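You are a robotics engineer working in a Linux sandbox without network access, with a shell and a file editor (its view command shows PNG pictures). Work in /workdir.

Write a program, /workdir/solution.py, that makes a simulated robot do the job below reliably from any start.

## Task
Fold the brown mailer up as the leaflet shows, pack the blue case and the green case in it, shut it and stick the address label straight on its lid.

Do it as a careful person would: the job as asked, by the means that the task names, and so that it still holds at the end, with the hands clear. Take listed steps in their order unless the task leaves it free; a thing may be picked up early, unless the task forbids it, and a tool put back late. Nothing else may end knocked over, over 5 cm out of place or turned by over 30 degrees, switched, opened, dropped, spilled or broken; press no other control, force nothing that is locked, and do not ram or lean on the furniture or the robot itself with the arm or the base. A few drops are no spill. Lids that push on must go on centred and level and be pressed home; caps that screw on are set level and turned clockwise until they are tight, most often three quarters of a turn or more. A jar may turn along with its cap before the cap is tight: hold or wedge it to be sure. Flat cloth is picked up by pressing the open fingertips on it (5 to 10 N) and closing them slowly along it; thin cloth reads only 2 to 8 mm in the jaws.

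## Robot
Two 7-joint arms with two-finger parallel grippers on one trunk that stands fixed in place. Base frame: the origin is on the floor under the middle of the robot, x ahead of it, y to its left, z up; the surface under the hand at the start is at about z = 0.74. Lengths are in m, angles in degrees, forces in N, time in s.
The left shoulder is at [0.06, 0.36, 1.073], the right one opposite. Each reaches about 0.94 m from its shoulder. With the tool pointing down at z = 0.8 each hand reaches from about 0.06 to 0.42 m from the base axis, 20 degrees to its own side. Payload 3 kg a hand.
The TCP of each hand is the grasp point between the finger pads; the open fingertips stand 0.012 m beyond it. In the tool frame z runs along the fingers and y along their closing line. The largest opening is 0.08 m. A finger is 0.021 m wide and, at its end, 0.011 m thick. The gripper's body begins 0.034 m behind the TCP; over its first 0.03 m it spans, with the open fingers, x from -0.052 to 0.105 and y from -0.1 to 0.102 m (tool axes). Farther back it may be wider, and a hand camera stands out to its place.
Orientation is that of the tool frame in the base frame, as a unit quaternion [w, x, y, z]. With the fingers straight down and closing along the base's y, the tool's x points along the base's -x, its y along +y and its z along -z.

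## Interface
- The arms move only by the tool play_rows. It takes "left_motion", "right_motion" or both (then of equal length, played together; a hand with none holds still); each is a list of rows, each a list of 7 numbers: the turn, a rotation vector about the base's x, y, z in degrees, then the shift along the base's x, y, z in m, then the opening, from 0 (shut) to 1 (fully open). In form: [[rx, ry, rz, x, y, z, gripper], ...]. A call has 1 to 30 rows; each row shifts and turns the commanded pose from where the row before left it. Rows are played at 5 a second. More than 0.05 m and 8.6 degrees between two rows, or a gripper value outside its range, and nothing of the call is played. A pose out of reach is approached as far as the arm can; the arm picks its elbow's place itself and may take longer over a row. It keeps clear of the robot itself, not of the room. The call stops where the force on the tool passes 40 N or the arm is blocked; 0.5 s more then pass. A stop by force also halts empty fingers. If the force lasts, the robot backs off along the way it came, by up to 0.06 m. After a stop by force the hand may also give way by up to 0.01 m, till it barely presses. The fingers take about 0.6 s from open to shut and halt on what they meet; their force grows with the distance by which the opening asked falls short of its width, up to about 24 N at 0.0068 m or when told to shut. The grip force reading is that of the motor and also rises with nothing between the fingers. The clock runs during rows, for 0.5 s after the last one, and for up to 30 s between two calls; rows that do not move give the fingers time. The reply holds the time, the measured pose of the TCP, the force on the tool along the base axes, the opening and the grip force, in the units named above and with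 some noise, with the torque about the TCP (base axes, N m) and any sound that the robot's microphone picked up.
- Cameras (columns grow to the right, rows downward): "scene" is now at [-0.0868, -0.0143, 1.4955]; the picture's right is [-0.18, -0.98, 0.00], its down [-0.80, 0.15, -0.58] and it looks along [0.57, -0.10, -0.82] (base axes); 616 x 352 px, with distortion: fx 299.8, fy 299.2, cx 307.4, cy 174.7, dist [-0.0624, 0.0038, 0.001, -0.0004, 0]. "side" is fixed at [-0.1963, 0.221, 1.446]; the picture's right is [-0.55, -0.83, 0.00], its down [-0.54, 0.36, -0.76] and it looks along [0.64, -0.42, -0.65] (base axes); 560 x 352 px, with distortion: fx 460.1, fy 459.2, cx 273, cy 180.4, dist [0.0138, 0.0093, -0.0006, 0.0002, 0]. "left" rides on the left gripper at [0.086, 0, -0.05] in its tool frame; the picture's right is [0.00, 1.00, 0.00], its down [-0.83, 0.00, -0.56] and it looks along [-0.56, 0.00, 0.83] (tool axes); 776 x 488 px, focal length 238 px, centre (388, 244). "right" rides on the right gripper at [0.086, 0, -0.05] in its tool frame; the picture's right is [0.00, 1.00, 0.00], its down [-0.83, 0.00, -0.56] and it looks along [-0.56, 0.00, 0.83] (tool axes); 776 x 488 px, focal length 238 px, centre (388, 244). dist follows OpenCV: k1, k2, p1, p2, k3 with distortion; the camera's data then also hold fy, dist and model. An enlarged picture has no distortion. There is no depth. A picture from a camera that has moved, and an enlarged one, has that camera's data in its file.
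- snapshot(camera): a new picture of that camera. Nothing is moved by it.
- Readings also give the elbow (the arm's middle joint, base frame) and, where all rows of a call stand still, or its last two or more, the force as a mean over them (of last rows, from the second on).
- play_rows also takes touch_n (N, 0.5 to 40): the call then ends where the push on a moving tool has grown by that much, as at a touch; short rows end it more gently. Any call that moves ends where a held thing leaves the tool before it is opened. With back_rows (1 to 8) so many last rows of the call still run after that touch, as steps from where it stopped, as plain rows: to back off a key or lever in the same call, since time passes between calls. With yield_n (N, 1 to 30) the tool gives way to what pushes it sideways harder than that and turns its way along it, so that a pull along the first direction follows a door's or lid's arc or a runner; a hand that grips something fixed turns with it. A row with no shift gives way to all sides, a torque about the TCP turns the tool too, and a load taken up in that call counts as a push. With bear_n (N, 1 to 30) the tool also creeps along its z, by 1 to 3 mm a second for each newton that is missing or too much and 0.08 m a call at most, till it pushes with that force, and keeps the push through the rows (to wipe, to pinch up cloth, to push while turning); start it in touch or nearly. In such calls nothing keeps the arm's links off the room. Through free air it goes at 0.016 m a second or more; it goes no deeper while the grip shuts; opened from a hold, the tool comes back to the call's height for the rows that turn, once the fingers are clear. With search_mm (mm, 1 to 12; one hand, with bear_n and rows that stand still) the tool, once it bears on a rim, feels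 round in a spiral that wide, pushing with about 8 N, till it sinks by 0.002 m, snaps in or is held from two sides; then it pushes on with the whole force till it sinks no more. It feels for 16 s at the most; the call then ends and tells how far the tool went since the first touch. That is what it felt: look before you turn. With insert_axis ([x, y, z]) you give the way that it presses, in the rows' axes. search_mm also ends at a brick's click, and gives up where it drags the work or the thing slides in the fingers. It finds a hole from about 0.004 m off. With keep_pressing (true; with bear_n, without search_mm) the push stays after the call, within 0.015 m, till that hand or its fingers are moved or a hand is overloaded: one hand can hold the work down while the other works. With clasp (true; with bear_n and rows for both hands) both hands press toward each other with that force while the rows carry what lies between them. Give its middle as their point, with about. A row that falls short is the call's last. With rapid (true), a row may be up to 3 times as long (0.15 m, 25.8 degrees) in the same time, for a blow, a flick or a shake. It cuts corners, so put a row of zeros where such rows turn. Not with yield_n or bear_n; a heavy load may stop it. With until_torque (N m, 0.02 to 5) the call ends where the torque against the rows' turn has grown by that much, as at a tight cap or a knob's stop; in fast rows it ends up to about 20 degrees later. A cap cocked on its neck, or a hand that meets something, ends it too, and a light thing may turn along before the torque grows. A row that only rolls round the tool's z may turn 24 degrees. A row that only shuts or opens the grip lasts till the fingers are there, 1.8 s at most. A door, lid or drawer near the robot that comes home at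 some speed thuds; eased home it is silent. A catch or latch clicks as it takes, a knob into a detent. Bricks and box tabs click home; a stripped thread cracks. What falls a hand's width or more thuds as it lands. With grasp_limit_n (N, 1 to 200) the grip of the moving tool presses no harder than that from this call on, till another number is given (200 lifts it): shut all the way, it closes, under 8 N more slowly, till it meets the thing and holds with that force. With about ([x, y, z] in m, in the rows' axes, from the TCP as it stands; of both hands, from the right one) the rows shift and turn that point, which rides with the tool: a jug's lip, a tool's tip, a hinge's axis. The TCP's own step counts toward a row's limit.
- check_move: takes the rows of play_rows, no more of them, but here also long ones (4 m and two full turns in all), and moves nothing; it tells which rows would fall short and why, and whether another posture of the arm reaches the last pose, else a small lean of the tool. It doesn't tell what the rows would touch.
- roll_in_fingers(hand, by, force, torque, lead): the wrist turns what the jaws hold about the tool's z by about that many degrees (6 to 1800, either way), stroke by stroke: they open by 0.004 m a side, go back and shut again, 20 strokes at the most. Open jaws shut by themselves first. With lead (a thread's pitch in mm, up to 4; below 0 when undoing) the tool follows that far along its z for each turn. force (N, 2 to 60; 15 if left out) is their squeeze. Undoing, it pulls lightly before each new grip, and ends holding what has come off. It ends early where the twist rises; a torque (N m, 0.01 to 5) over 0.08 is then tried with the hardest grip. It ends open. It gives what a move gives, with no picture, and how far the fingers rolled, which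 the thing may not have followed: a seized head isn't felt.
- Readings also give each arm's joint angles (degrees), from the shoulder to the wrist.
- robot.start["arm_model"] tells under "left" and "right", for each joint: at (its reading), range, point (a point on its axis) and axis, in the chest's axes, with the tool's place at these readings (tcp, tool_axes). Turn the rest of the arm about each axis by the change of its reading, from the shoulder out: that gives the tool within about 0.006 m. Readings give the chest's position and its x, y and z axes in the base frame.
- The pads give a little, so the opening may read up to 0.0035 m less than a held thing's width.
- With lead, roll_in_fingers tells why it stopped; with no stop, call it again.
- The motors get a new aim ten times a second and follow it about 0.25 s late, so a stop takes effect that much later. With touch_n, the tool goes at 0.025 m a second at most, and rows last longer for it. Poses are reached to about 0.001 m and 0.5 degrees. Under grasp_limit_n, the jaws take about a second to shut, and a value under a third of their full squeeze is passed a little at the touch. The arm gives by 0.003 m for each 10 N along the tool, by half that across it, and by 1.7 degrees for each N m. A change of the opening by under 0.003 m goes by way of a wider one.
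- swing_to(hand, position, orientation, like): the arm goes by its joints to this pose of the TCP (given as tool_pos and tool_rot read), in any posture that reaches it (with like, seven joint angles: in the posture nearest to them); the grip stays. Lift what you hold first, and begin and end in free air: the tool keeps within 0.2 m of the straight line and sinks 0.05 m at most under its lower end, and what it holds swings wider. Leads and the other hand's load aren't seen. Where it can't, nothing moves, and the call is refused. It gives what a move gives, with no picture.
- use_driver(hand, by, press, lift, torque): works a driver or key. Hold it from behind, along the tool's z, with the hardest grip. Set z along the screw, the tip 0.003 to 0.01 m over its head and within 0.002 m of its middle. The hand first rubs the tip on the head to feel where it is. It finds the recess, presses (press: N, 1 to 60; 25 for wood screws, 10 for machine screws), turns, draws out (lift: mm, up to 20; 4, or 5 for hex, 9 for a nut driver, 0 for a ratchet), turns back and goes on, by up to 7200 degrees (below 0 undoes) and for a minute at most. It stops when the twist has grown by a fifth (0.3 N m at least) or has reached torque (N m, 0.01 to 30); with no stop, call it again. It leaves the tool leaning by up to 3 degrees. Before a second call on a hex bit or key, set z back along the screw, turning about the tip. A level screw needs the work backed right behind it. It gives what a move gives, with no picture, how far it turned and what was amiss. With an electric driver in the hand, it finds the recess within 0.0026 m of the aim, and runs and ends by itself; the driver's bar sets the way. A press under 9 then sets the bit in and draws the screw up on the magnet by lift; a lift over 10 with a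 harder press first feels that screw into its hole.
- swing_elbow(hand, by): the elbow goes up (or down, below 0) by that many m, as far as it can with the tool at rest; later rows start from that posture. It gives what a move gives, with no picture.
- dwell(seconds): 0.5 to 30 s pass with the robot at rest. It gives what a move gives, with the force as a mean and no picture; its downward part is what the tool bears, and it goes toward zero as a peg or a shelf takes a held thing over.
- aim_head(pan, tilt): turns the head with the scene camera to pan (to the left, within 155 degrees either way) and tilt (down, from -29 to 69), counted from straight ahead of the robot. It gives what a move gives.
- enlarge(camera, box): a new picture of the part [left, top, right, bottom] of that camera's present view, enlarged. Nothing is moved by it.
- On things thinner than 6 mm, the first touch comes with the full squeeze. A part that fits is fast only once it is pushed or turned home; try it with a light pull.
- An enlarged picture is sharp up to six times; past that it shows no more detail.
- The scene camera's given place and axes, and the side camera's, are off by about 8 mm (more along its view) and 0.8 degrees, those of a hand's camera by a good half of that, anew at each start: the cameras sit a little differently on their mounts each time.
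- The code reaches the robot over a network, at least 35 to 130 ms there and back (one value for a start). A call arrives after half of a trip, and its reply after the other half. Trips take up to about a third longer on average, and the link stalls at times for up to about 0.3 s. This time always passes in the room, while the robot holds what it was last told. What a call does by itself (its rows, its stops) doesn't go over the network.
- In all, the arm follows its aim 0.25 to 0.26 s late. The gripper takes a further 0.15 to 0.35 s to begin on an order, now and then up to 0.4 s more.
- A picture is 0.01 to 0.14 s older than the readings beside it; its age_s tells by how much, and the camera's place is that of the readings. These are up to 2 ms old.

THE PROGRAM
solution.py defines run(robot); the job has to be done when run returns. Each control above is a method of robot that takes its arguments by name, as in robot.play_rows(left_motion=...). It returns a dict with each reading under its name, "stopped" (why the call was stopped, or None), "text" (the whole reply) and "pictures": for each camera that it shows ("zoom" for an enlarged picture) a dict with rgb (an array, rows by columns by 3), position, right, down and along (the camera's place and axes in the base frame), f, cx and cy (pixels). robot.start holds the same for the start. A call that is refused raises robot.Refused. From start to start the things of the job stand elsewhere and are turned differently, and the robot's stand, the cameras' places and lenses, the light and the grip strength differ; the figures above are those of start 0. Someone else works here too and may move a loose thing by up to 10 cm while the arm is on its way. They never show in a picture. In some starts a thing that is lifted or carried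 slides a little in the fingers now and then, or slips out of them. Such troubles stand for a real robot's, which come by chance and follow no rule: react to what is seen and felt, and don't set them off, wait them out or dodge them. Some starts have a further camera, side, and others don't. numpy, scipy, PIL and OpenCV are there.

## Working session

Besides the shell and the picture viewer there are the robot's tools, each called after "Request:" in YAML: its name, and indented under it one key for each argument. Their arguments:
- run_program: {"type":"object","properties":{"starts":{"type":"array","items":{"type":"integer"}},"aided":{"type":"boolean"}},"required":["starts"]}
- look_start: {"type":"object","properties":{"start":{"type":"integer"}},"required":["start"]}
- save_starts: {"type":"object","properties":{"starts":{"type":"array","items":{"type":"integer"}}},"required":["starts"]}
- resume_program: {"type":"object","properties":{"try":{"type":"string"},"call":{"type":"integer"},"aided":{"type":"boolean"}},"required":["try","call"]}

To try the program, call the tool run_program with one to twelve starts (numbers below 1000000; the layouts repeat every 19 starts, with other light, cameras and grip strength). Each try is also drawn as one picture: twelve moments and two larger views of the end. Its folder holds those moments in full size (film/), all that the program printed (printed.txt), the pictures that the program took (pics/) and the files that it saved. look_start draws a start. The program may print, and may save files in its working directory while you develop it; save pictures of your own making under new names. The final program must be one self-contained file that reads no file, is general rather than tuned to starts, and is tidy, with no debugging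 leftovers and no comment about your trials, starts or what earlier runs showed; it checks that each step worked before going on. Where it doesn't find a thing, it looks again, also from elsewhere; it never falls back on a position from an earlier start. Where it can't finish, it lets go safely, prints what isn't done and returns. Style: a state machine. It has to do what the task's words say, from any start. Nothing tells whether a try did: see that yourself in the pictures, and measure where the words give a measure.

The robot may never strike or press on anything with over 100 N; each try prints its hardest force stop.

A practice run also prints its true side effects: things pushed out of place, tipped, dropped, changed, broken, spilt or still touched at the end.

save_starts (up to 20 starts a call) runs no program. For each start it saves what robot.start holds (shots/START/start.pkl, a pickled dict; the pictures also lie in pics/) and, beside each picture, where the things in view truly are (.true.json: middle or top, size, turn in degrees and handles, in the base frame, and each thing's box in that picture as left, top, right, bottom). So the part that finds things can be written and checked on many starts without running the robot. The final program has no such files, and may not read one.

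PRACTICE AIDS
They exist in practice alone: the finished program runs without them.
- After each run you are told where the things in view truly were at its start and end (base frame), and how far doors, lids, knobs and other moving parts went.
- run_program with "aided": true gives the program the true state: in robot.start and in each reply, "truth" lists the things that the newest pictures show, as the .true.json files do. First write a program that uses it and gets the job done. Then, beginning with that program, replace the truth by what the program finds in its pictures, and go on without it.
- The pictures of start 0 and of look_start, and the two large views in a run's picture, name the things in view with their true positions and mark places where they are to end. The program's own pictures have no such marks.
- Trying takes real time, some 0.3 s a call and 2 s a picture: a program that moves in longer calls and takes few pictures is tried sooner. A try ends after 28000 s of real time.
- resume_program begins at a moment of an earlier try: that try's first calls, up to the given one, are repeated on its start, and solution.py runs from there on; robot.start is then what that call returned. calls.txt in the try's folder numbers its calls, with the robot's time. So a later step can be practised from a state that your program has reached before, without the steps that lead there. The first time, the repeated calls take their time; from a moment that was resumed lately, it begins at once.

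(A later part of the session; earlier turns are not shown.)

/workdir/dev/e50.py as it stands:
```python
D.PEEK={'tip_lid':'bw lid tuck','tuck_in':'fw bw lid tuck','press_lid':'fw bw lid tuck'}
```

```bash
cd /workdir/dev && cat mk.sh && ./mk.sh e50.py && wc -l ../solution.py && (time DYAW=-3 python stub.py "[4,9]") 2>&1 | tail -40
```

```text
#!/bin/bash
# mk.sh [extra.py] : debug build;  mk.sh final : tidy build
cd /workdir/dev
if [ "$1" = final ]; then cat core.py kin.py shape.py sight.py eyes.py fold.py job.py > ../solution.py
else cat core.py kin.py shape.py sight.py eyes.py fold.py job.py dbg.py consts.py "$@" > ../solution.py; fi
python -c "exec(compile(open('/workdir/solution.py').read(),'s','exec'))"; python -m pyflakes ../solution.py 2>/dev/null | head
2179 ../solution.py
4 t19 looks 0 Traceback (most recent call last):
  File "/workdir/dev/stub.py", line 95, in one
    job.steps={k:told(k,f) for k,f in job.steps.items()}; job.run()
                                                          ~~~~~~~^^
  File "job.py", line 102, in run
    state = self.steps[state]() or order[order.index(state) + 1]
            ~~~~~~~~~~~~~~~~~^^
  File "/workdir/dev/stub.py", line 93, in g
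    def g(): G.state=st.name; return f()
                                     ~^^
  File "job.py", line 200, in clear
    self.left.park_case(slot, self.take_case(colour, (0, -36, 36), slot), self.bench.roo  
9 t19 looks 0 Traceback (most recent call last):
  File "/workdir/dev/stub.py", line 95, in one
    job.steps={k:told(k,f) for k,f in job.steps.items()}; job.run()
                                                          ~~~~~~~^^
  File "job.py", line 102, in run
    state = self.steps[state]() or order[order.index(state) + 1]
            ~~~~~~~~~~~~~~~~~^^
  File "/workdir/dev/stub.py", line 93, in g
    def g(): G.state=st.name; return f()
                                     ~^^
  File "job.py", line 200, in clear
    self.left.park_case(slot, self.take_case(colour, (0, -36, 36), slot), self.bench.roo  

real	0m2.409s
user	0m3.659s
sys	0m0.112s
```

```bash
cd /workdir/dev && cat job.py
```

```text
# ---------------------------------------------------------------- the job

class Bench:
    """Where there is room for each stage of the work, reckoned from the mat's front right corner (m).

    The leaflet stands behind the mat, a wall and the feeder to its right, and tall fixtures beside its front left corner.
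    """

    def __init__(self, front, right, label):
        near = max(0.36, np.clip(0.5, front + 0.04, front + 0.06))
        easy = max(near, 0.47)
        feeder = label.point((0, 50, 0))[1] + 0.06 * (abs(cos(label.yaw)) + abs(sin(label.yaw)))

        def place(x, from_right, yaw=-90):
            return Site(vec(x, right + from_right, TABLE), yaw)

        self.wall = right - 0.015
        self.turning = place(max(near, front + 0.085), np.interp(near, [0.36, 0.43], [0.53, 0.48]))
        self.walls = place(near, max(feeder - right + 0.23, np.interp(near, [0.36, 0.43, 0.5, 0.55], [0.55, 0.48, 0.48, 0.43])),
                           np.interp(near, [0.5, 0.55], [-90, -98]))
        nearer = max(0, near - front - 0.074)
        self.overhang = place(near - nearer, max(feeder + 0.23, self.walls.origin[1] - 1.8 * max(0, nearer - 0.02)) - right, self.walls.yaw)
        self.ends = {"right": place(easy, np.clip(feeder - right + 0.335, 0.48, 0.555)), "left": place(easy, 0.47)}
        self.slots = [place(easy + behind, 0.755, 90) for behind in (0.155, 0.235)]
        self.fixtures = np.array([place(front + behind, 0.879).origin for behind in np.linspace(0.06, 0.13, 4)])

    def room(self, pose):
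        """The gap between an upright hand and the tall fixtures, in mm."""
        outline = [(0, y, 0) for y in np.linspace(-0.09, 0.09, 7)] + [(x, 0, 0) for x in (-0.03, 0.03, 0.06, 0.09)]
        return np.linalg.norm((pose.p + outline @ pose.R.T)[:, None, :2] - self.fixtures[:, :2], axis=2).min() / MM - 33


class State(Enum):
    SURVEY = "finding the things"
    CLEAR = "clearing the cases off the work place"
    ARRANGE = "drawing the blank's front wall over the bench's edge"
    FRONT_FLAP = "raising the front wall"
    PLACE = "pushing the blank to its place"
    TUCK_FLAP = "raising the tuck flap"
    BACK_WALL = "standing the back wall up"
    FRONT_WALL = "standing the front wall up"
    RIGHT_FRONT_EAR = "folding the right front ear in"
    RIGHT_BACK_EAR = "folding the right back ear in"
    RIGHT_FLAP = "raising the right side"
    NUDGE = "setting the back wall upright"
    RIGHT_WALL = "rolling the right side in"
    TRIM = "keeping the back wall upright"
    LEFT_FRONT_EAR = "folding the left front ear in"
    LEFT_BACK_EAR = "folding the left back ear in"
    LEFT_FLAP = "raising the left side"
    LEFT_WALL = "rolling the left side in"
    PACK = "packing the cases"
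    LEFT_WING = "folding the lid's left wing"
    RIGHT_WING = "folding the lid's right wing"
    SQUARE = "setting the front wall upright"
    TUCK = "creasing the tuck"
    SHUT = "shutting the lid"
    HOME = "pressing the lid home"
    PEEL = "peeling the label off"
    LABEL = "sticking the label on"
    PRESS = "pressing the label down"
    SEAT = "making sure that the lid stays shut"
    DONE = "done"


class Job:
    """Each state does one step and checks it. It returns the state to go to, or None for the next one."""

    ATTEMPTS = 6
    VIEWPOINTS = ((0.50, 0.26, 8, -4), (0.38, 0.40, -8, 4), (0.56, 0.34, 0, 0))  # of the hands (m) and the head (degrees)

    def __init__(self, robot):
        self.robot, self.hands = robot, Hands(robot)
        self.eyes = Eyes(robot, self.hands)
        left, right = self.left, self.right = [Worker(self.hands, self.eyes, hand) for hand in HANDS]
        self.troubles = Trouble, robot.Refused
        self.viewpoints = cycle(self.VIEWPOINTS)
        self.bench = self.label = None
        self.packed = []
        self.attempt = 0
        self.steps = {
            State.SURVEY: self.survey, State.CLEAR: self.clear, State.ARRANGE: lambda: self.arrange(self.bench.overhang, 9),
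            State.FRONT_FLAP: self.raise_front, State.PLACE: lambda: self.arrange(self.bench.walls, 25), State.TUCK_FLAP: self.raise_tuck,
            State.BACK_WALL: self.stand_back_wall, State.FRONT_WALL: self.stand_front_wall,
            State.RIGHT_FRONT_EAR: partial(self.fold_ear, right, -1), State.RIGHT_BACK_EAR: partial(self.fold_ear, right, 1),
            State.RIGHT_FLAP: partial(self.raise_side, right), State.NUDGE: self.nudge,
            State.RIGHT_WALL: partial(self.roll_side, right), State.TRIM: self.trim,
            State.LEFT_FRONT_EAR: partial(self.fold_ear, left, -1), State.LEFT_BACK_EAR: partial(self.fold_ear, left, 1),
            State.LEFT_FLAP: partial(self.raise_side, left), State.LEFT_WALL: partial(self.roll_side, left),
            State.PACK: self.pack, State.LEFT_WING: partial(self.fold_wing, left), State.RIGHT_WING: partial(self.fold_wing, right),
            State.SQUARE: self.square, State.TUCK: self.crease_tuck, State.SHUT: self.shut, State.HOME: self.press_home,
            State.PEEL: self.peel_label, State.LABEL: self.stick_label, State.PRESS: self.press_label, State.SEAT: self.seat_lid}

    def run(self, state=State.SURVEY):
        order, entered = list(State), []
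        while state is not State.DONE and entered.count(state) < self.ATTEMPTS:
            entered.append(state)
            self.attempt = entered.count(state)
            try:
                state = self.steps[state]() or order[order.index(state) + 1]
                self.eyes.settle()
            except self.troubles as trouble:
                print(f"Trouble {state.value}: {trouble}")
                with suppress(*self.troubles):
                    self.recover(trouble)
        self.withdraw()
        left_over = [step.value for step in order[order.index(state):-1]]
        print("Not done: " + "; ".join(left_over) if left_over else "The mailer is folded, packed, shut and labelled.")

    def recover(self, trouble):
        for worker in (self.left, self.right):
            if not worker.holding:
                worker.draw_off()
        if isinstance(trouble, Lost):
            self.look_elsewhere()

    def look_elsewhere(self):
        ahead, aside, *head = next(self.viewpoints)
        self.left.rest(ahead, aside)
        self.right.rest(ahead, aside)
        self.eyes.turn_head(*head)
        if self.bench:
            self.eyes.recover_mailer()

    def withdraw(self):
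        self.right.carries_label = False
        for worker in (self.left, self.right):
            try:
                worker.rest()
            except self.troubles:
                with suppress(*self.troubles):
                    worker.draw_off()

    def expect(self, name, least):
        self.eyes.check_mailer()
        if self.eyes.angles[name] < least:
            raise Trouble(f"the {name} stands at only {self.eyes.angles[name]:.0f} degrees")

    def by_attempt(self, *choices):
        return choices[(self.attempt - 1) % len(choices)]

    def steady(self, worker, part=None):
        """Has the other hand hold the mailer for this one: by that part, or else the left hand by its flap and the right by its wall."""
        holder, usual = (self.left, "flap") if worker is self.right else (self.right, "wall")
        worker.let_go()
        if holder.holding == "base":
            worker.rest()
        holder.hold(part or usual)

    # ---- making room

    def survey(self):
        if self.attempt == 1:
            self.left.rest()
            self.right.rest()
        self.eyes.survey()
        self.bench = Bench(*self.eyes.mat * MM, self.eyes.label)
        self.hands.arms["right"].wall = self.bench.wall

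    def take_case(self, colour, offsets, goal):
        """Takes the case in a grip that leaves the hand room and lets it go on to the goal. Returns the grip's offset."""
        with suppress(Lost):
            self.eyes.find_case(colour)
        case, arm = self.eyes.cases[colour], self.hands.arms["left"]

        def way(heading, offset):
            pose, later = (site.grip((offset, 0, z), DOWN, OUTWARD, 0) for site, z in ((Site(case.origin, heading), 3), (goal, 50)))
            return [self.left.overhead(pose), pose, later, self.left.overhead(later)]

        def find():
            seen = self.eyes.find_case(colour)
            if np.linalg.norm(seen.origin - case.origin) > 20 * MM:
                raise Trouble(f"the {colour} case has been moved")
            return Site(seen.origin, heading + wrap(seen.yaw - heading, 180))

        grips = [(heading, offset) for heading in (case.yaw, case.yaw + 180) for offset in offsets]
        for heading, offset in sorted(grips, key=lambda grip: abs(grip[1]) / 20 - min(self.bench.room(way(*grip)[1]), 20) - 2 * sin(grip[0])):
            if arm.postures(way(heading, offset)):
                self.left.take_case(Site(case.origin, heading), find, offset, way(heading, offset)[2])
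                return offset
        raise Trouble(f"the {colour} case is out of reach")

    def clear(self):
        def distance(colour, slot):
            return np.linalg.norm(self.eyes.cases[colour].origin - slot.origin)

        def waiting():
            return [colour for colour in CASES if min(distance(colour, slot) for slot in self.bench.slots) > 12 * MM]

        def room(move):
            colour, slot = move
            other = self.eyes.cases[CASES[colour == CASES[0]]]
            return min(np.linalg.norm(other.point((x, 0, 0)) - slot.point((y, 0, 0))) for x in (-23, 23) for y in (-23, 0, 23))

        for _ in CASES:
            if waiting():
                colour, slot = max(((colour, slot) for colour in waiting() for slot in self.bench.slots), key=room)
                self.left.park_case(slot, self.take_case(colour, (0, -36, 36), slot), self.bench.room)
                self.eyes.cases[colour] = slot
                self.eyes.find_case(colour)
        if waiting():
            raise Trouble("a case is not where it was put")

    def arrange(self, goal, within):
        """Drags and turns the blank to that site, within so many mm."""
        self.eyes.check_mailer()
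        for _ in range(10):
            by = wrap(goal.yaw - self.eyes.site.yaw)
            shift = (self.bench.turning if abs(by) > 35 else goal).point(MIDDLE) - self.eyes.site.point(MIDDLE)
            if abs(shift[0]) < within * MM and abs(shift[1]) < max(12, within) * MM and abs(by) < 3 + within / 9:
                return
            for worker in (self.left, self.right):
                if worker.holding or worker is self.left and np.linalg.norm(shift) > 60 * MM:
                    worker.rest()
            if np.linalg.norm(shift) > 60 * MM:
                ahead = np.clip(0.45 - self.eyes.site.point(MIDDLE)[0] - shift[0] / 2, 0, 0.07)
                drag(self.hands, self.eyes, {self.right: vec(ahead, 0, 0) - unit(shift) * 30 * MM}, shift / DRAGGED, 0)
            else:
                most = self.by_attempt(70, 45, 30)
                by = np.clip(by / DRAGGED, -most, most)
                apart = turn(UP, -by / 2 - 10) @ vec(0, 0.105, 0)
                drag(self.hands, self.eyes, {self.right: -apart, self.left: apart}, shift / DRAGGED, by)
        raise Trouble("the blank does not come to its place")

    def make_room(self, worker):
        """Draws the mailer by its left flap to where this hand has room at its end."""
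        goal = self.bench.ends[worker.hand]
        for _ in range(3):
            shift = goal.origin - self.eyes.site.origin
            if abs(shift[0]) < 20 * MM and -20 * MM < shift[1] * worker.side < 8 * MM and abs(wrap(goal.yaw - self.eyes.site.yaw)) < 7:
                return
            self.left.let_go()
            self.right.rest()
            self.left.draw(goal)

    # ---- folding

    def lifter(self):
        """The hand that has room to raise the front wall and the tuck; the other one pins the base down."""
        lifter, holder = (self.left, self.right) if self.bench.walls.origin[0] < 0.4 else (self.right, self.left)
        if holder.holding != "base":
            lifter.rest()
        holder.hold("base")
        return lifter

    def raise_front(self):
        lifter = self.lifter()
        if np.linalg.norm(self.eyes.site.origin - self.bench.overhang.origin) > 25 * MM:
            return State.ARRANGE
        lifter.raise_flap(FRONT_WALL, self.by_attempt(7, 9, 5.5, 12))
        self.expect("front wall", 22)

    def raise_tuck(self):
        """At first the lid rises with the tuck; each lift weakens the tuck's crease, till it takes the whole bend."""
        for newtons in self.by_attempt((5, 6.5, 6.5), (4, 8, 5)):
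            self.lifter().raise_flap(TUCK_FLAP, newtons)
            self.eyes.check_mailer()
            if self.eyes.angles["tuck flap"] > 22:
                return
        raise Trouble("the tuck flap did not stay up")

    def stand_back_wall(self):
        self.steady(self.right)
        if self.eyes.angles["back wall"] < 50:
            if self.eyes.angles["tuck flap"] < 16:
                return State.TUCK_FLAP
            self.right.draw_back_wall()
            self.expect("back wall", 50)
        self.right.crease_wall(1)
        self.expect("back wall", 72)

    def stand_front_wall(self):
        self.make_room(self.right)
        self.steady(self.right)
        self.right.crease_wall(-1)
        self.expect("front wall", 72)

    def fold_ear(self, worker, end):
        if end < 0:
            self.make_room(worker)
        self.steady(worker)
        worker.fold_ear(end)
        self.expect(f"{worker.hand} {'back' if end > 0 else 'front'} ear", 70)

    def raise_side(self, worker):
        self.steady(worker)
        for again in (False, True):
            worker.raise_flap(SIDE_FLAP, *self.by_attempt((4, GENTLE), (5, GENTLE), (4, BRISK)), coax=again or worker is self.left)
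            self.eyes.check_mailer()
            if sum(worker.side_angles()) > 24:
                return
        raise Trouble("the side flap did not stay up")

    def nudge(self):
        """The first side catches both walls by their ears, so these have to be nearly upright then."""
        self.steady(self.right)
        self.right.nudge_back_wall()
        self.expect("back wall", 76 if self.attempt < 3 else 60)

    def roll_side(self, worker):
        self.steady(worker)
        clicked = worker.roll_side()
        self.eyes.check_mailer()
        if not clicked and sum(worker.side_angles()) < 255:
            raise Trouble("the tab did not click home")

    def trim(self):
        if self.eyes.angles["back wall"] < 80:
            self.nudge()

    # ---- packing, shutting, labelling

    def pack(self):
        def in_box():
            return self.eyes.share_in_box(colour) > 0.65

        for colour in CASES[len(self.packed):]:
            self.steady(self.left)
            if self.attempt == 1 or not in_box():
                self.take_case(colour, (0,), self.left.site)
                self.left.pack_case()
                if not in_box():
                    raise Trouble(f"the {colour} case is not in the box")
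            self.packed.append(colour)

    def fold_wing(self, worker):
        self.steady(worker, "wall's front" if worker is self.right else "wall")
        worker.fold_wing()
        self.expect(f"{worker.hand} lid wing", 86 if self.attempt < 3 else 75)

    def square(self):
        """Only an upright front wall holds the tuck."""
        if self.eyes.angles["front wall"] < 82:
            self.steady(self.right, "wall's edge")
            self.right.square_front_wall()
            self.expect("front wall", 80 if self.attempt < 3 else 0)

    def crease_tuck(self):
        self.steady(self.right, "wall's edge")
        self.right.crease_tuck()
        self.expect("tuck flap", 35)

    def shut(self):
        self.steady(self.right, "wall's edge")
        if self.eyes.slopes()[1] < 150:
            if self.eyes.slopes()[1] > 118:
                self.right.reopen_lid()
            self.right.tuck_in(self.by_attempt(110, 117, 123))
            self.expect("lid", 150 - self.eyes.slopes()[0])

    def press_home(self):
        self.steady(self.right, "wall's edge")
        self.right.press_lid()
        self.eyes.check_mailer()
        if self.eyes.slopes()[1] < 150:
            return State.SHUT
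        if self.eyes.slopes()[1] < 168:
            raise Trouble("the lid does not go home")

    def peel_label(self):
        self.left.rest()
        if not self.label and not self.right.carries_label:
            self.right.take_label(self.eyes.find_label)
        self.right.rest()
        if self.eyes.label_still_fed():
            self.right.carries_label = False
            raise Trouble("the label is still on the feeder")

    def stick_label(self):
        if self.right.carries_label:
            self.right.lay_label()
        self.right.rest()
        try:
            self.label, _ = self.eyes.find_stuck_label()
        except Lost:
            self.eyes.find_label()
            return State.PEEL

    def press_label(self):
        self.right.press_label(self.label)

    def seat_lid(self):
        """Working on the lid loosens the tuck. The label's height shows whether the lid is down."""
        self.right.press_lid(-22)
        self.right.rest()
        self.eyes.check_mailer()
        if self.eyes.slopes()[1] < 150:
            return State.SHUT
        _, rise = self.eyes.find_stuck_label()
        if rise > 2:
            raise Trouble(f"the lid stands {rise:.0f} mm too high")


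def run(robot):
    Job(robot).run()
```

```bash
cd /workdir/dev && cat stub.py
```

```text
"""kinematic dry run of the whole job: python stub.py layouts"""
import pickle,sys,io,contextlib,multiprocessing as mp,traceback
from lay import things
from obst import boxes,clearance,ROD
for f in('core.py','kin.py','shape.py','fold.py','job.py','consts.py'): exec(compile(open('/workdir/dev/'+f).read(),f,'exec'))
def caller():
    fr=sys._getframe(2); out=[]
    while fr: out.append(fr.f_code.co_name); fr=fr.f_back
    return out
class R:
    class Refused(Exception): pass
    def __init__(s,k):
        s.start=st=dict(pickle.load(open(f'/workdir/shots/{k}/start.pkl','rb'))); st['arm_model']=MODEL; s.s=dict(st,text='',stopped=None); s.A={h:Arm(h,MODEL[h],st) for h in HANDS}; s.notes={}; s.t=0
        s.q={h:np.radians(st[h+'_joint angles']) for h in HANDS}; s.P={h:s.A[h].chain(s.q[h])[0] for h in HANDS}; s.w={h:.08 for h in HANDS}; s.wall=LAYOUTS[k][1]-.015; s.A['right'].wall=s.wall; s.B=boxes(k,LAYOUTS[k][1],LAYOUTS[k][0]); s.out()
    def out(s):
        for h in HANDS:
            q=Rotation.from_matrix(s.P[h].R).as_quat(); s.s.update({h+'_tool_pos':s.P[h].p,h+'_tool_rot':[q[3],*q[:3]],h+'_gripper_width':s.w[h],h+'_joint angles':np.degrees(s.q[h]),h+'_force':[0,0,24*(getattr(s,'keep',0)==h)]})
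        return dict(s.s)
    def note(s,what,v,h):
        c=caller(); n=[x for x in c if x in vars(Worker) and x not in('move','bear','land','carry','travel','approach','fly_over') or x=='drag']; k=(G.state[:8],h[0],n[0] if n else '',what)
        if V and k not in s.notes and what!='q4':
            fr=sys._getframe(1); ls=[]
            while fr: ls+=['%s:%d'%(fr.f_code.co_name,fr.f_lineno)]*(fr.f_code.co_filename=='fold.py' and fr.f_code.co_name!='move'); fr=fr.f_back
            G.v.append('     ! %s %s %s q%s p%s'%(k,round(v),ls[:3],np.degrees(s.q[h]).round().astype(int),(s.P[h].p*1000).round().astype(int)))
        s.notes[k]=min(s.notes.get(k,999),v)
    def check(s,h):
        o=HANDS[h=='left']; g=s.A[h].gap(s.q[h],s.A[o],s.q[o]); w=s.A[h].wall_gap(s.q[h]); q4=np.degrees(s.q[h][3])
        if g<15: s.note('gap',g,h)
        for n,(v,i) in clearance(s.B,s.A[h].balls(s.q[h]),s.A[h].radii).items():
            if v<(30 if n=='pin' else 18) and not(n=='label feeder' and G.state=='LABEL' and i//7>6): s.note(n.split()[-1]+'/'+ROD[i//7],v,h)
        if w<3: s.note('wall',w,h)
        if q4>166: s.note('q4',-q4,h)
    def play_rows(s,**k):
        c=caller(); s.s['text']='click' if 'latch_side' in c else ''
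        for h in HANDS:
            rows=k.get(h+'_motion',[]); assert len(rows)<=30
            if rows: s.t+=(.2*len(rows)+.6)/(1+('left_motion' in k and 'right_motion' in k))
            if rows and getattr(s,'keep',0)==h: s.keep=0
            if rows and k.get('keep_pressing'): s.keep=h
            for r in rows:
                assert np.linalg.norm(r[:3])<=8.6 and np.linalg.norm(r[3:6])<=0.05 and 0<=r[6]<=1,r
                s.P[h]=Pose(s.P[h].p+r[3:6],Rotation.from_rotvec(r[:3],degrees=True).as_matrix()@s.P[h].R,0); s.w[h]=max(r[6]*.08,.051 if {'take_case','carry'}&set(c) else .002)
                q=s.A[h].follow(s.q[h],[s.P[h]])
                if q is None: s.note('REACH',0,h)
                else: s.q[h]=q[-1]
                s.check(h)
        return s.out()
    def swing_to(s,hand,position,orientation,like):
        s.t+=3; a=s.q[hand]
        if G.state.startswith(V): G.v.append('   %s %s swing %s'%(G.state,hand,np.degrees(np.radians(like)).round().astype(int)))
        for q in np.linspace(a,np.radians(like),10): s.q[hand]=q; s.check(hand)
        if abs(a-s.q[hand])[:6].max()>np.radians(130): s.note('bigswing',-np.degrees(abs(a-s.q[hand]).max()),hand)
        s.P[hand]=Pose(vec(*position),Rotation.from_quat([*orientation[1:],orientation[0]]).as_matrix(),0); return s.out()
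class G: state=''
V=tuple(sys.argv[2].split(',')) if len(sys.argv)>2 else ()
class Eyes:
    def __init__(s,r,h):
        T=things(G.k); g=lambda n:[Site(vec(*t['c'][:2],TABLE),t['yaw']) for t in T if t['name']==n]
        s.site=g('brown mailer')[0]; s.cases=dict(zip(CASES,g('case'))); s.label=g('address label')[0]; G.E=s; s.n=0; s.mat=vec(*LAYOUTS[G.k][:2])*1000
        s.angles={p:0. for p in ['front wall','back wall','lid','tuck flap']+[h+' '+p for h in HANDS for p in('front ear','back ear','outer wall','wall top','inner wall','lid wing')]}
    def check_mailer(s): s.n+=1
    def foresee(s,g,m=()): s.angles.update(g)
    def foresee_move(s,about,shift,by):
        o=about+shift*.93+turn(UP,by*.93)@(s.site.origin-about); s.site=Site(vec(*o[:2],TABLE),s.site.yaw+by*.93)
    def settle(s): pass
    def slopes(s): return s.angles['back wall'],s.angles['back wall']+s.angles['lid']
    def survey(s): pass
    def find_case(s,c): G.c=c; return s.cases[c]
    def share_in_box(s,c): return 1
    def find_label(s): return s.label
    def label_still_fed(s): return False
    def find_stuck_label(s): return s.label_place(),0
    def label_place(s): return Site(s.site.point((19,0,0)),s.site.yaw)
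_draw=Worker.draw
def draw(s,goal): _draw(s,goal); G.E.site=Site(goal.origin+vec(*DXY,0),goal.yaw+DYAW)
Worker.draw=draw
import os; DYAW=float(os.environ.get('DYAW',0)); DXY=eval(os.environ.get('DXY','0,0'))
_park=Worker.park_case
def park(s,place,o): _park(s,place,o); G.E.cases[G.c]=place
Worker.park_case=park
_sw=Hands.swing
def sw(s,hand,*path):
    try: return _sw(s,hand,*path)
    except Trouble:
        a=s.arms[hand]; o=HANDS[hand=='left']; P=a.postures(list(path)); G.v.append('   NOWAY %s %s now %s'%(hand,[p.p.round(3) for p in path],np.degrees(s.joints(hand)).round())+''.join('\n      %.1f %s gap %.0f wall %.0f'%(c,np.degrees(q).round(),a.gap(q,s.arms[o],s.joints(o)),a.wall_gap(q)) for c,q in P[:3])); raise KeyboardInterrupt
Hands.swing=sw
def one(k):
    G.k=k; G.v=[]; r=R(k); o=io.StringIO()
    with contextlib.redirect_stdout(o):
        try:
            job=Job(r)
            def told(st,f):
                def g(): G.state=st.name; return f()
                return g
            job.steps={k:told(k,f) for k,f in job.steps.items()}; job.run()
        except KeyboardInterrupt: print('NOWAY',G.state,G.v[-1])
        except Exception: traceback.print_exc(file=o)
    if V: return '\n'.join([str(k)]+G.v)
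    return '%d t%.0f looks %d %s  %s'%(k,r.t,G.E.n,o.getvalue().strip()[:600].replace('The mailer is folded, packed, shut and labelled.','ok'),'; '.join('%s %.0f'%(' '.join(a),abs(v) if a[3] in('q4','bigswing') else v) for a,v in r.notes.items()))
with mp.Pool(2) as p:
    for s in p.imap(one,eval(sys.argv[1])): print(s,flush=True)
```

```bash
cd /workdir/dev && sed -i 's/def park(s,place,o): _park(s,place,o)/def park(s,place,o,r): _park(s,place,o,r)/' stub.py && (time DYAW=-3 python stub.py "range(19)") 2>&1 | cut -c1-330 | tail -40
```

```text
0 t875 looks 70 ok  CLEAR l park_case leaflet/body -31; CLEAR l park_case leaflet/cam -20; CLEAR l park_case leaflet/l7 -17; CLEAR l rise leaflet/body -9; TUCK_FLA l raise_flap leaflet/body 0; TUCK_FLA l seat_pad leaflet/body 0; BACK_WAL l hold q4 167; BACK_WAL l hold pin/cam 19; BACK_WAL r pinch_tuck leaflet/body 10; FRONT_WA l
1 t861 looks 70 ok  CLEAR l park_case leaflet/body 15; TUCK_FLA r seat_pad leaflet/body 11; TUCK_FLA r raise_flap leaflet/body 11; PACK l take_case leaflet/body 15; TUCK l hold pin/l7 19; PEEL l let_go pin/l7 21; LABEL r lay_label bigswing 149
2 t846 looks 68 ok  CLEAR l take_case pin/body 25; CLEAR l park_case pin/body 27; CLEAR l park_case leaflet/body -29; TUCK_FLA r seat_pad leaflet/body 13; TUCK_FLA r raise_flap leaflet/body 13; TUCK_FLA r raise_flap gap 10; RIGHT_BA r fold_ear feeder/l6 16; PACK l take_case leaflet/body -9; PACK l pack_case leaflet/body 2; TUCK 
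3 t870 looks 72 ok  CLEAR l park_case leaflet/body -17; ARRANGE l rise leaflet/body 8; TUCK_FLA l seat_pad leaflet/body 13; TUCK_FLA l raise_flap leaflet/body 13; TUCK_FLA l raise_flap gap 9; RIGHT_BA r fold_ear feeder/l6 15; PACK l take_case leaflet/body -10; PACK l pack_case leaflet/body -10; TUCK l hold pin/l7 27; PEEL l let_
4 t854 looks 68 ok  CLEAR l park_case leaflet/body -37; CLEAR l park_case leaflet/l7 -33; CLEAR l park_case leaflet/l6 -25; CLEAR l park_case leaflet/cam -17; CLEAR l rise leaflet/body -10; ARRANGE l rise leaflet/body -5; ARRANGE r drag q4 168; FRONT_FL r hold q4 167; PLACE r rise q4 167; TUCK_FLA l raise_flap leaflet/body -37; 
5 t801 looks 64 ok  CLEAR l park_case leaflet/body -15; CLEAR l rise leaflet/body 5; TUCK_FLA l raise_flap gap 12; TUCK_FLA l seat_pad leaflet/body 12; TUCK_FLA l raise_flap leaflet/body 12; BACK_WAL r let_go gap 14; RIGHT_WA r roll_side feeder/body 12; PACK l take_case leaflet/body -10; PACK l pack_case leaflet/body -10; TUCK l
6 t826 looks 66 ok  CLEAR l take_case pin/cam 25; TUCK l hold pin/l7 16; PEEL l let_go pin/l7 18
7 t888 looks 72 ok  CLEAR l park_case leaflet/body -8; ARRANGE r drag leaflet/body -35; TUCK_FLA r seat_pad leaflet/body 13; TUCK_FLA r raise_flap leaflet/body 13; RIGHT_BA r fold_ear feeder/l6 18; RIGHT_WA r roll_side feeder/body 17; PACK l take_case leaflet/body -8; PACK l pack_case leaflet/body 4; TUCK l hold pin/l7 14; PEEL 
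8 t819 looks 66 ok  CLEAR l take_case leaflet/body 1; CLEAR l park_case leaflet/body 12; TUCK_FLA r seat_pad leaflet/body 14; TUCK_FLA r raise_flap leaflet/body 14; PACK l take_case leaflet/body 15; TUCK l hold pin/l7 14; PEEL l let_go pin/l7 17; LABEL r lay_label bigswing 147
9 t877 looks 70 ok  CLEAR l park_case leaflet/body -23; CLEAR l park_case leaflet/cam -20; CLEAR l park_case leaflet/l7 -17; CLEAR l rise leaflet/body -9; ARRANGE r drag q4 169; FRONT_FL r rise q4 166; TUCK_FLA l raise_flap leaflet/body 0; TUCK_FLA l seat_pad leaflet/body 0; BACK_WAL l hold pin/cam 20; BACK_WAL r pinch_tuck leaf
10 t826 looks 66 ok  CLEAR l take_case leaflet/cam 14; CLEAR l park_case leaflet/body 15; TUCK_FLA r seat_pad leaflet/body 14; TUCK_FLA r raise_flap leaflet/body 14; FRONT_WA l draw pin/cam 25; FRONT_WA l hold pin/cam 20; LEFT_FRO l let_go pin/cam 20; LEFT_FRO l rise pin/cam 26; PACK l take_case leaflet/body 15; TUCK l hold pin/
11 t837 looks 68 ok  CLEAR l park_case leaflet/body 15; TUCK_FLA r seat_pad leaflet/body 12; TUCK_FLA r raise_flap leaflet/body 12; PACK l take_case leaflet/body 15; TUCK l hold pin/l7 17; PEEL l let_go pin/l7 19; LABEL r lay_label bigswing 149
12 t846 looks 68 ok  CLEAR l park_case leaflet/body 15; TUCK_FLA r seat_pad leaflet/body 12; TUCK_FLA r raise_flap leaflet/body 12; PACK l take_case leaflet/body 15; TUCK l hold pin/l7 16; PEEL l let_go pin/l7 18; LABEL r lay_label bigswing 150
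13 t856 looks 70 ok  CLEAR l take_case leaflet/body 15; CLEAR l park_case pin/cam 29; TUCK l hold pin/l7 14; PEEL l let_go pin/l7 16
14 t855 looks 68 ok  SURVEY r rise wall -3; SURVEY r rest wall -3; CLEAR l park_case leaflet/body -36; CLEAR l park_case leaflet/cam -21; CLEAR l rise leaflet/body -10; TUCK_FLA l raise_flap leaflet/body 1; TUCK_FLA l seat_pad leaflet/body 1; BACK_WAL l hold q4 166; BACK_WAL l hold pin/cam 20; BACK_WAL r pinch_tuck leaflet/body 
15 t894 looks 72 ok  CLEAR l park_case leaflet/body -36; CLEAR l rise leaflet/body -4; TUCK_FLA l seat_pad leaflet/body 13; TUCK_FLA l raise_flap leaflet/body 13; BACK_WAL r draw_back_wall q4 169; RIGHT_FR r rise q4 166; PACK l take_case leaflet/body -10; PACK l pack_case leaflet/body -10; TUCK l hold pin/l7 29; LABEL r lay_labe
16 t839 looks 66 ok  CLEAR l park_case leaflet/body 15; CLEAR l take_case pin/body 5; CLEAR l park_case pin/body 19; TUCK_FLA r seat_pad leaflet/body 12; TUCK_FLA r raise_flap leaflet/body 12; FRONT_WA l draw pin/cam 16; FRONT_WA l hold pin/cam 14; RIGHT_BA r fold_ear feeder/l6 15; LEFT_FRO l let_go pin/cam 14; LEFT_FRO l rise p
17 t837 looks 68 ok  CLEAR l take_case leaflet/cam 12; CLEAR l park_case leaflet/body 15; TUCK_FLA r seat_pad leaflet/body 11; TUCK_FLA r raise_flap leaflet/body 11; RIGHT_BA r fold_ear feeder/l6 16; PACK l take_case leaflet/body 15; TUCK l hold pin/l7 19; PEEL l let_go pin/l7 21; PEEL r take_label bigswing 141; PEEL r rest bigs
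18 t818 looks 66 ok  CLEAR l park_case leaflet/body 15; TUCK_FLA r seat_pad leaflet/body 13; TUCK_FLA r raise_flap leaflet/body 13; PACK l take_case leaflet/body 15; TUCK l hold pin/l7 19; PEEL l let_go pin/l7 21; LABEL r lay_label bigswing 154

real	5m22.444s
user	8m38.835s
sys	0m0.320s
```

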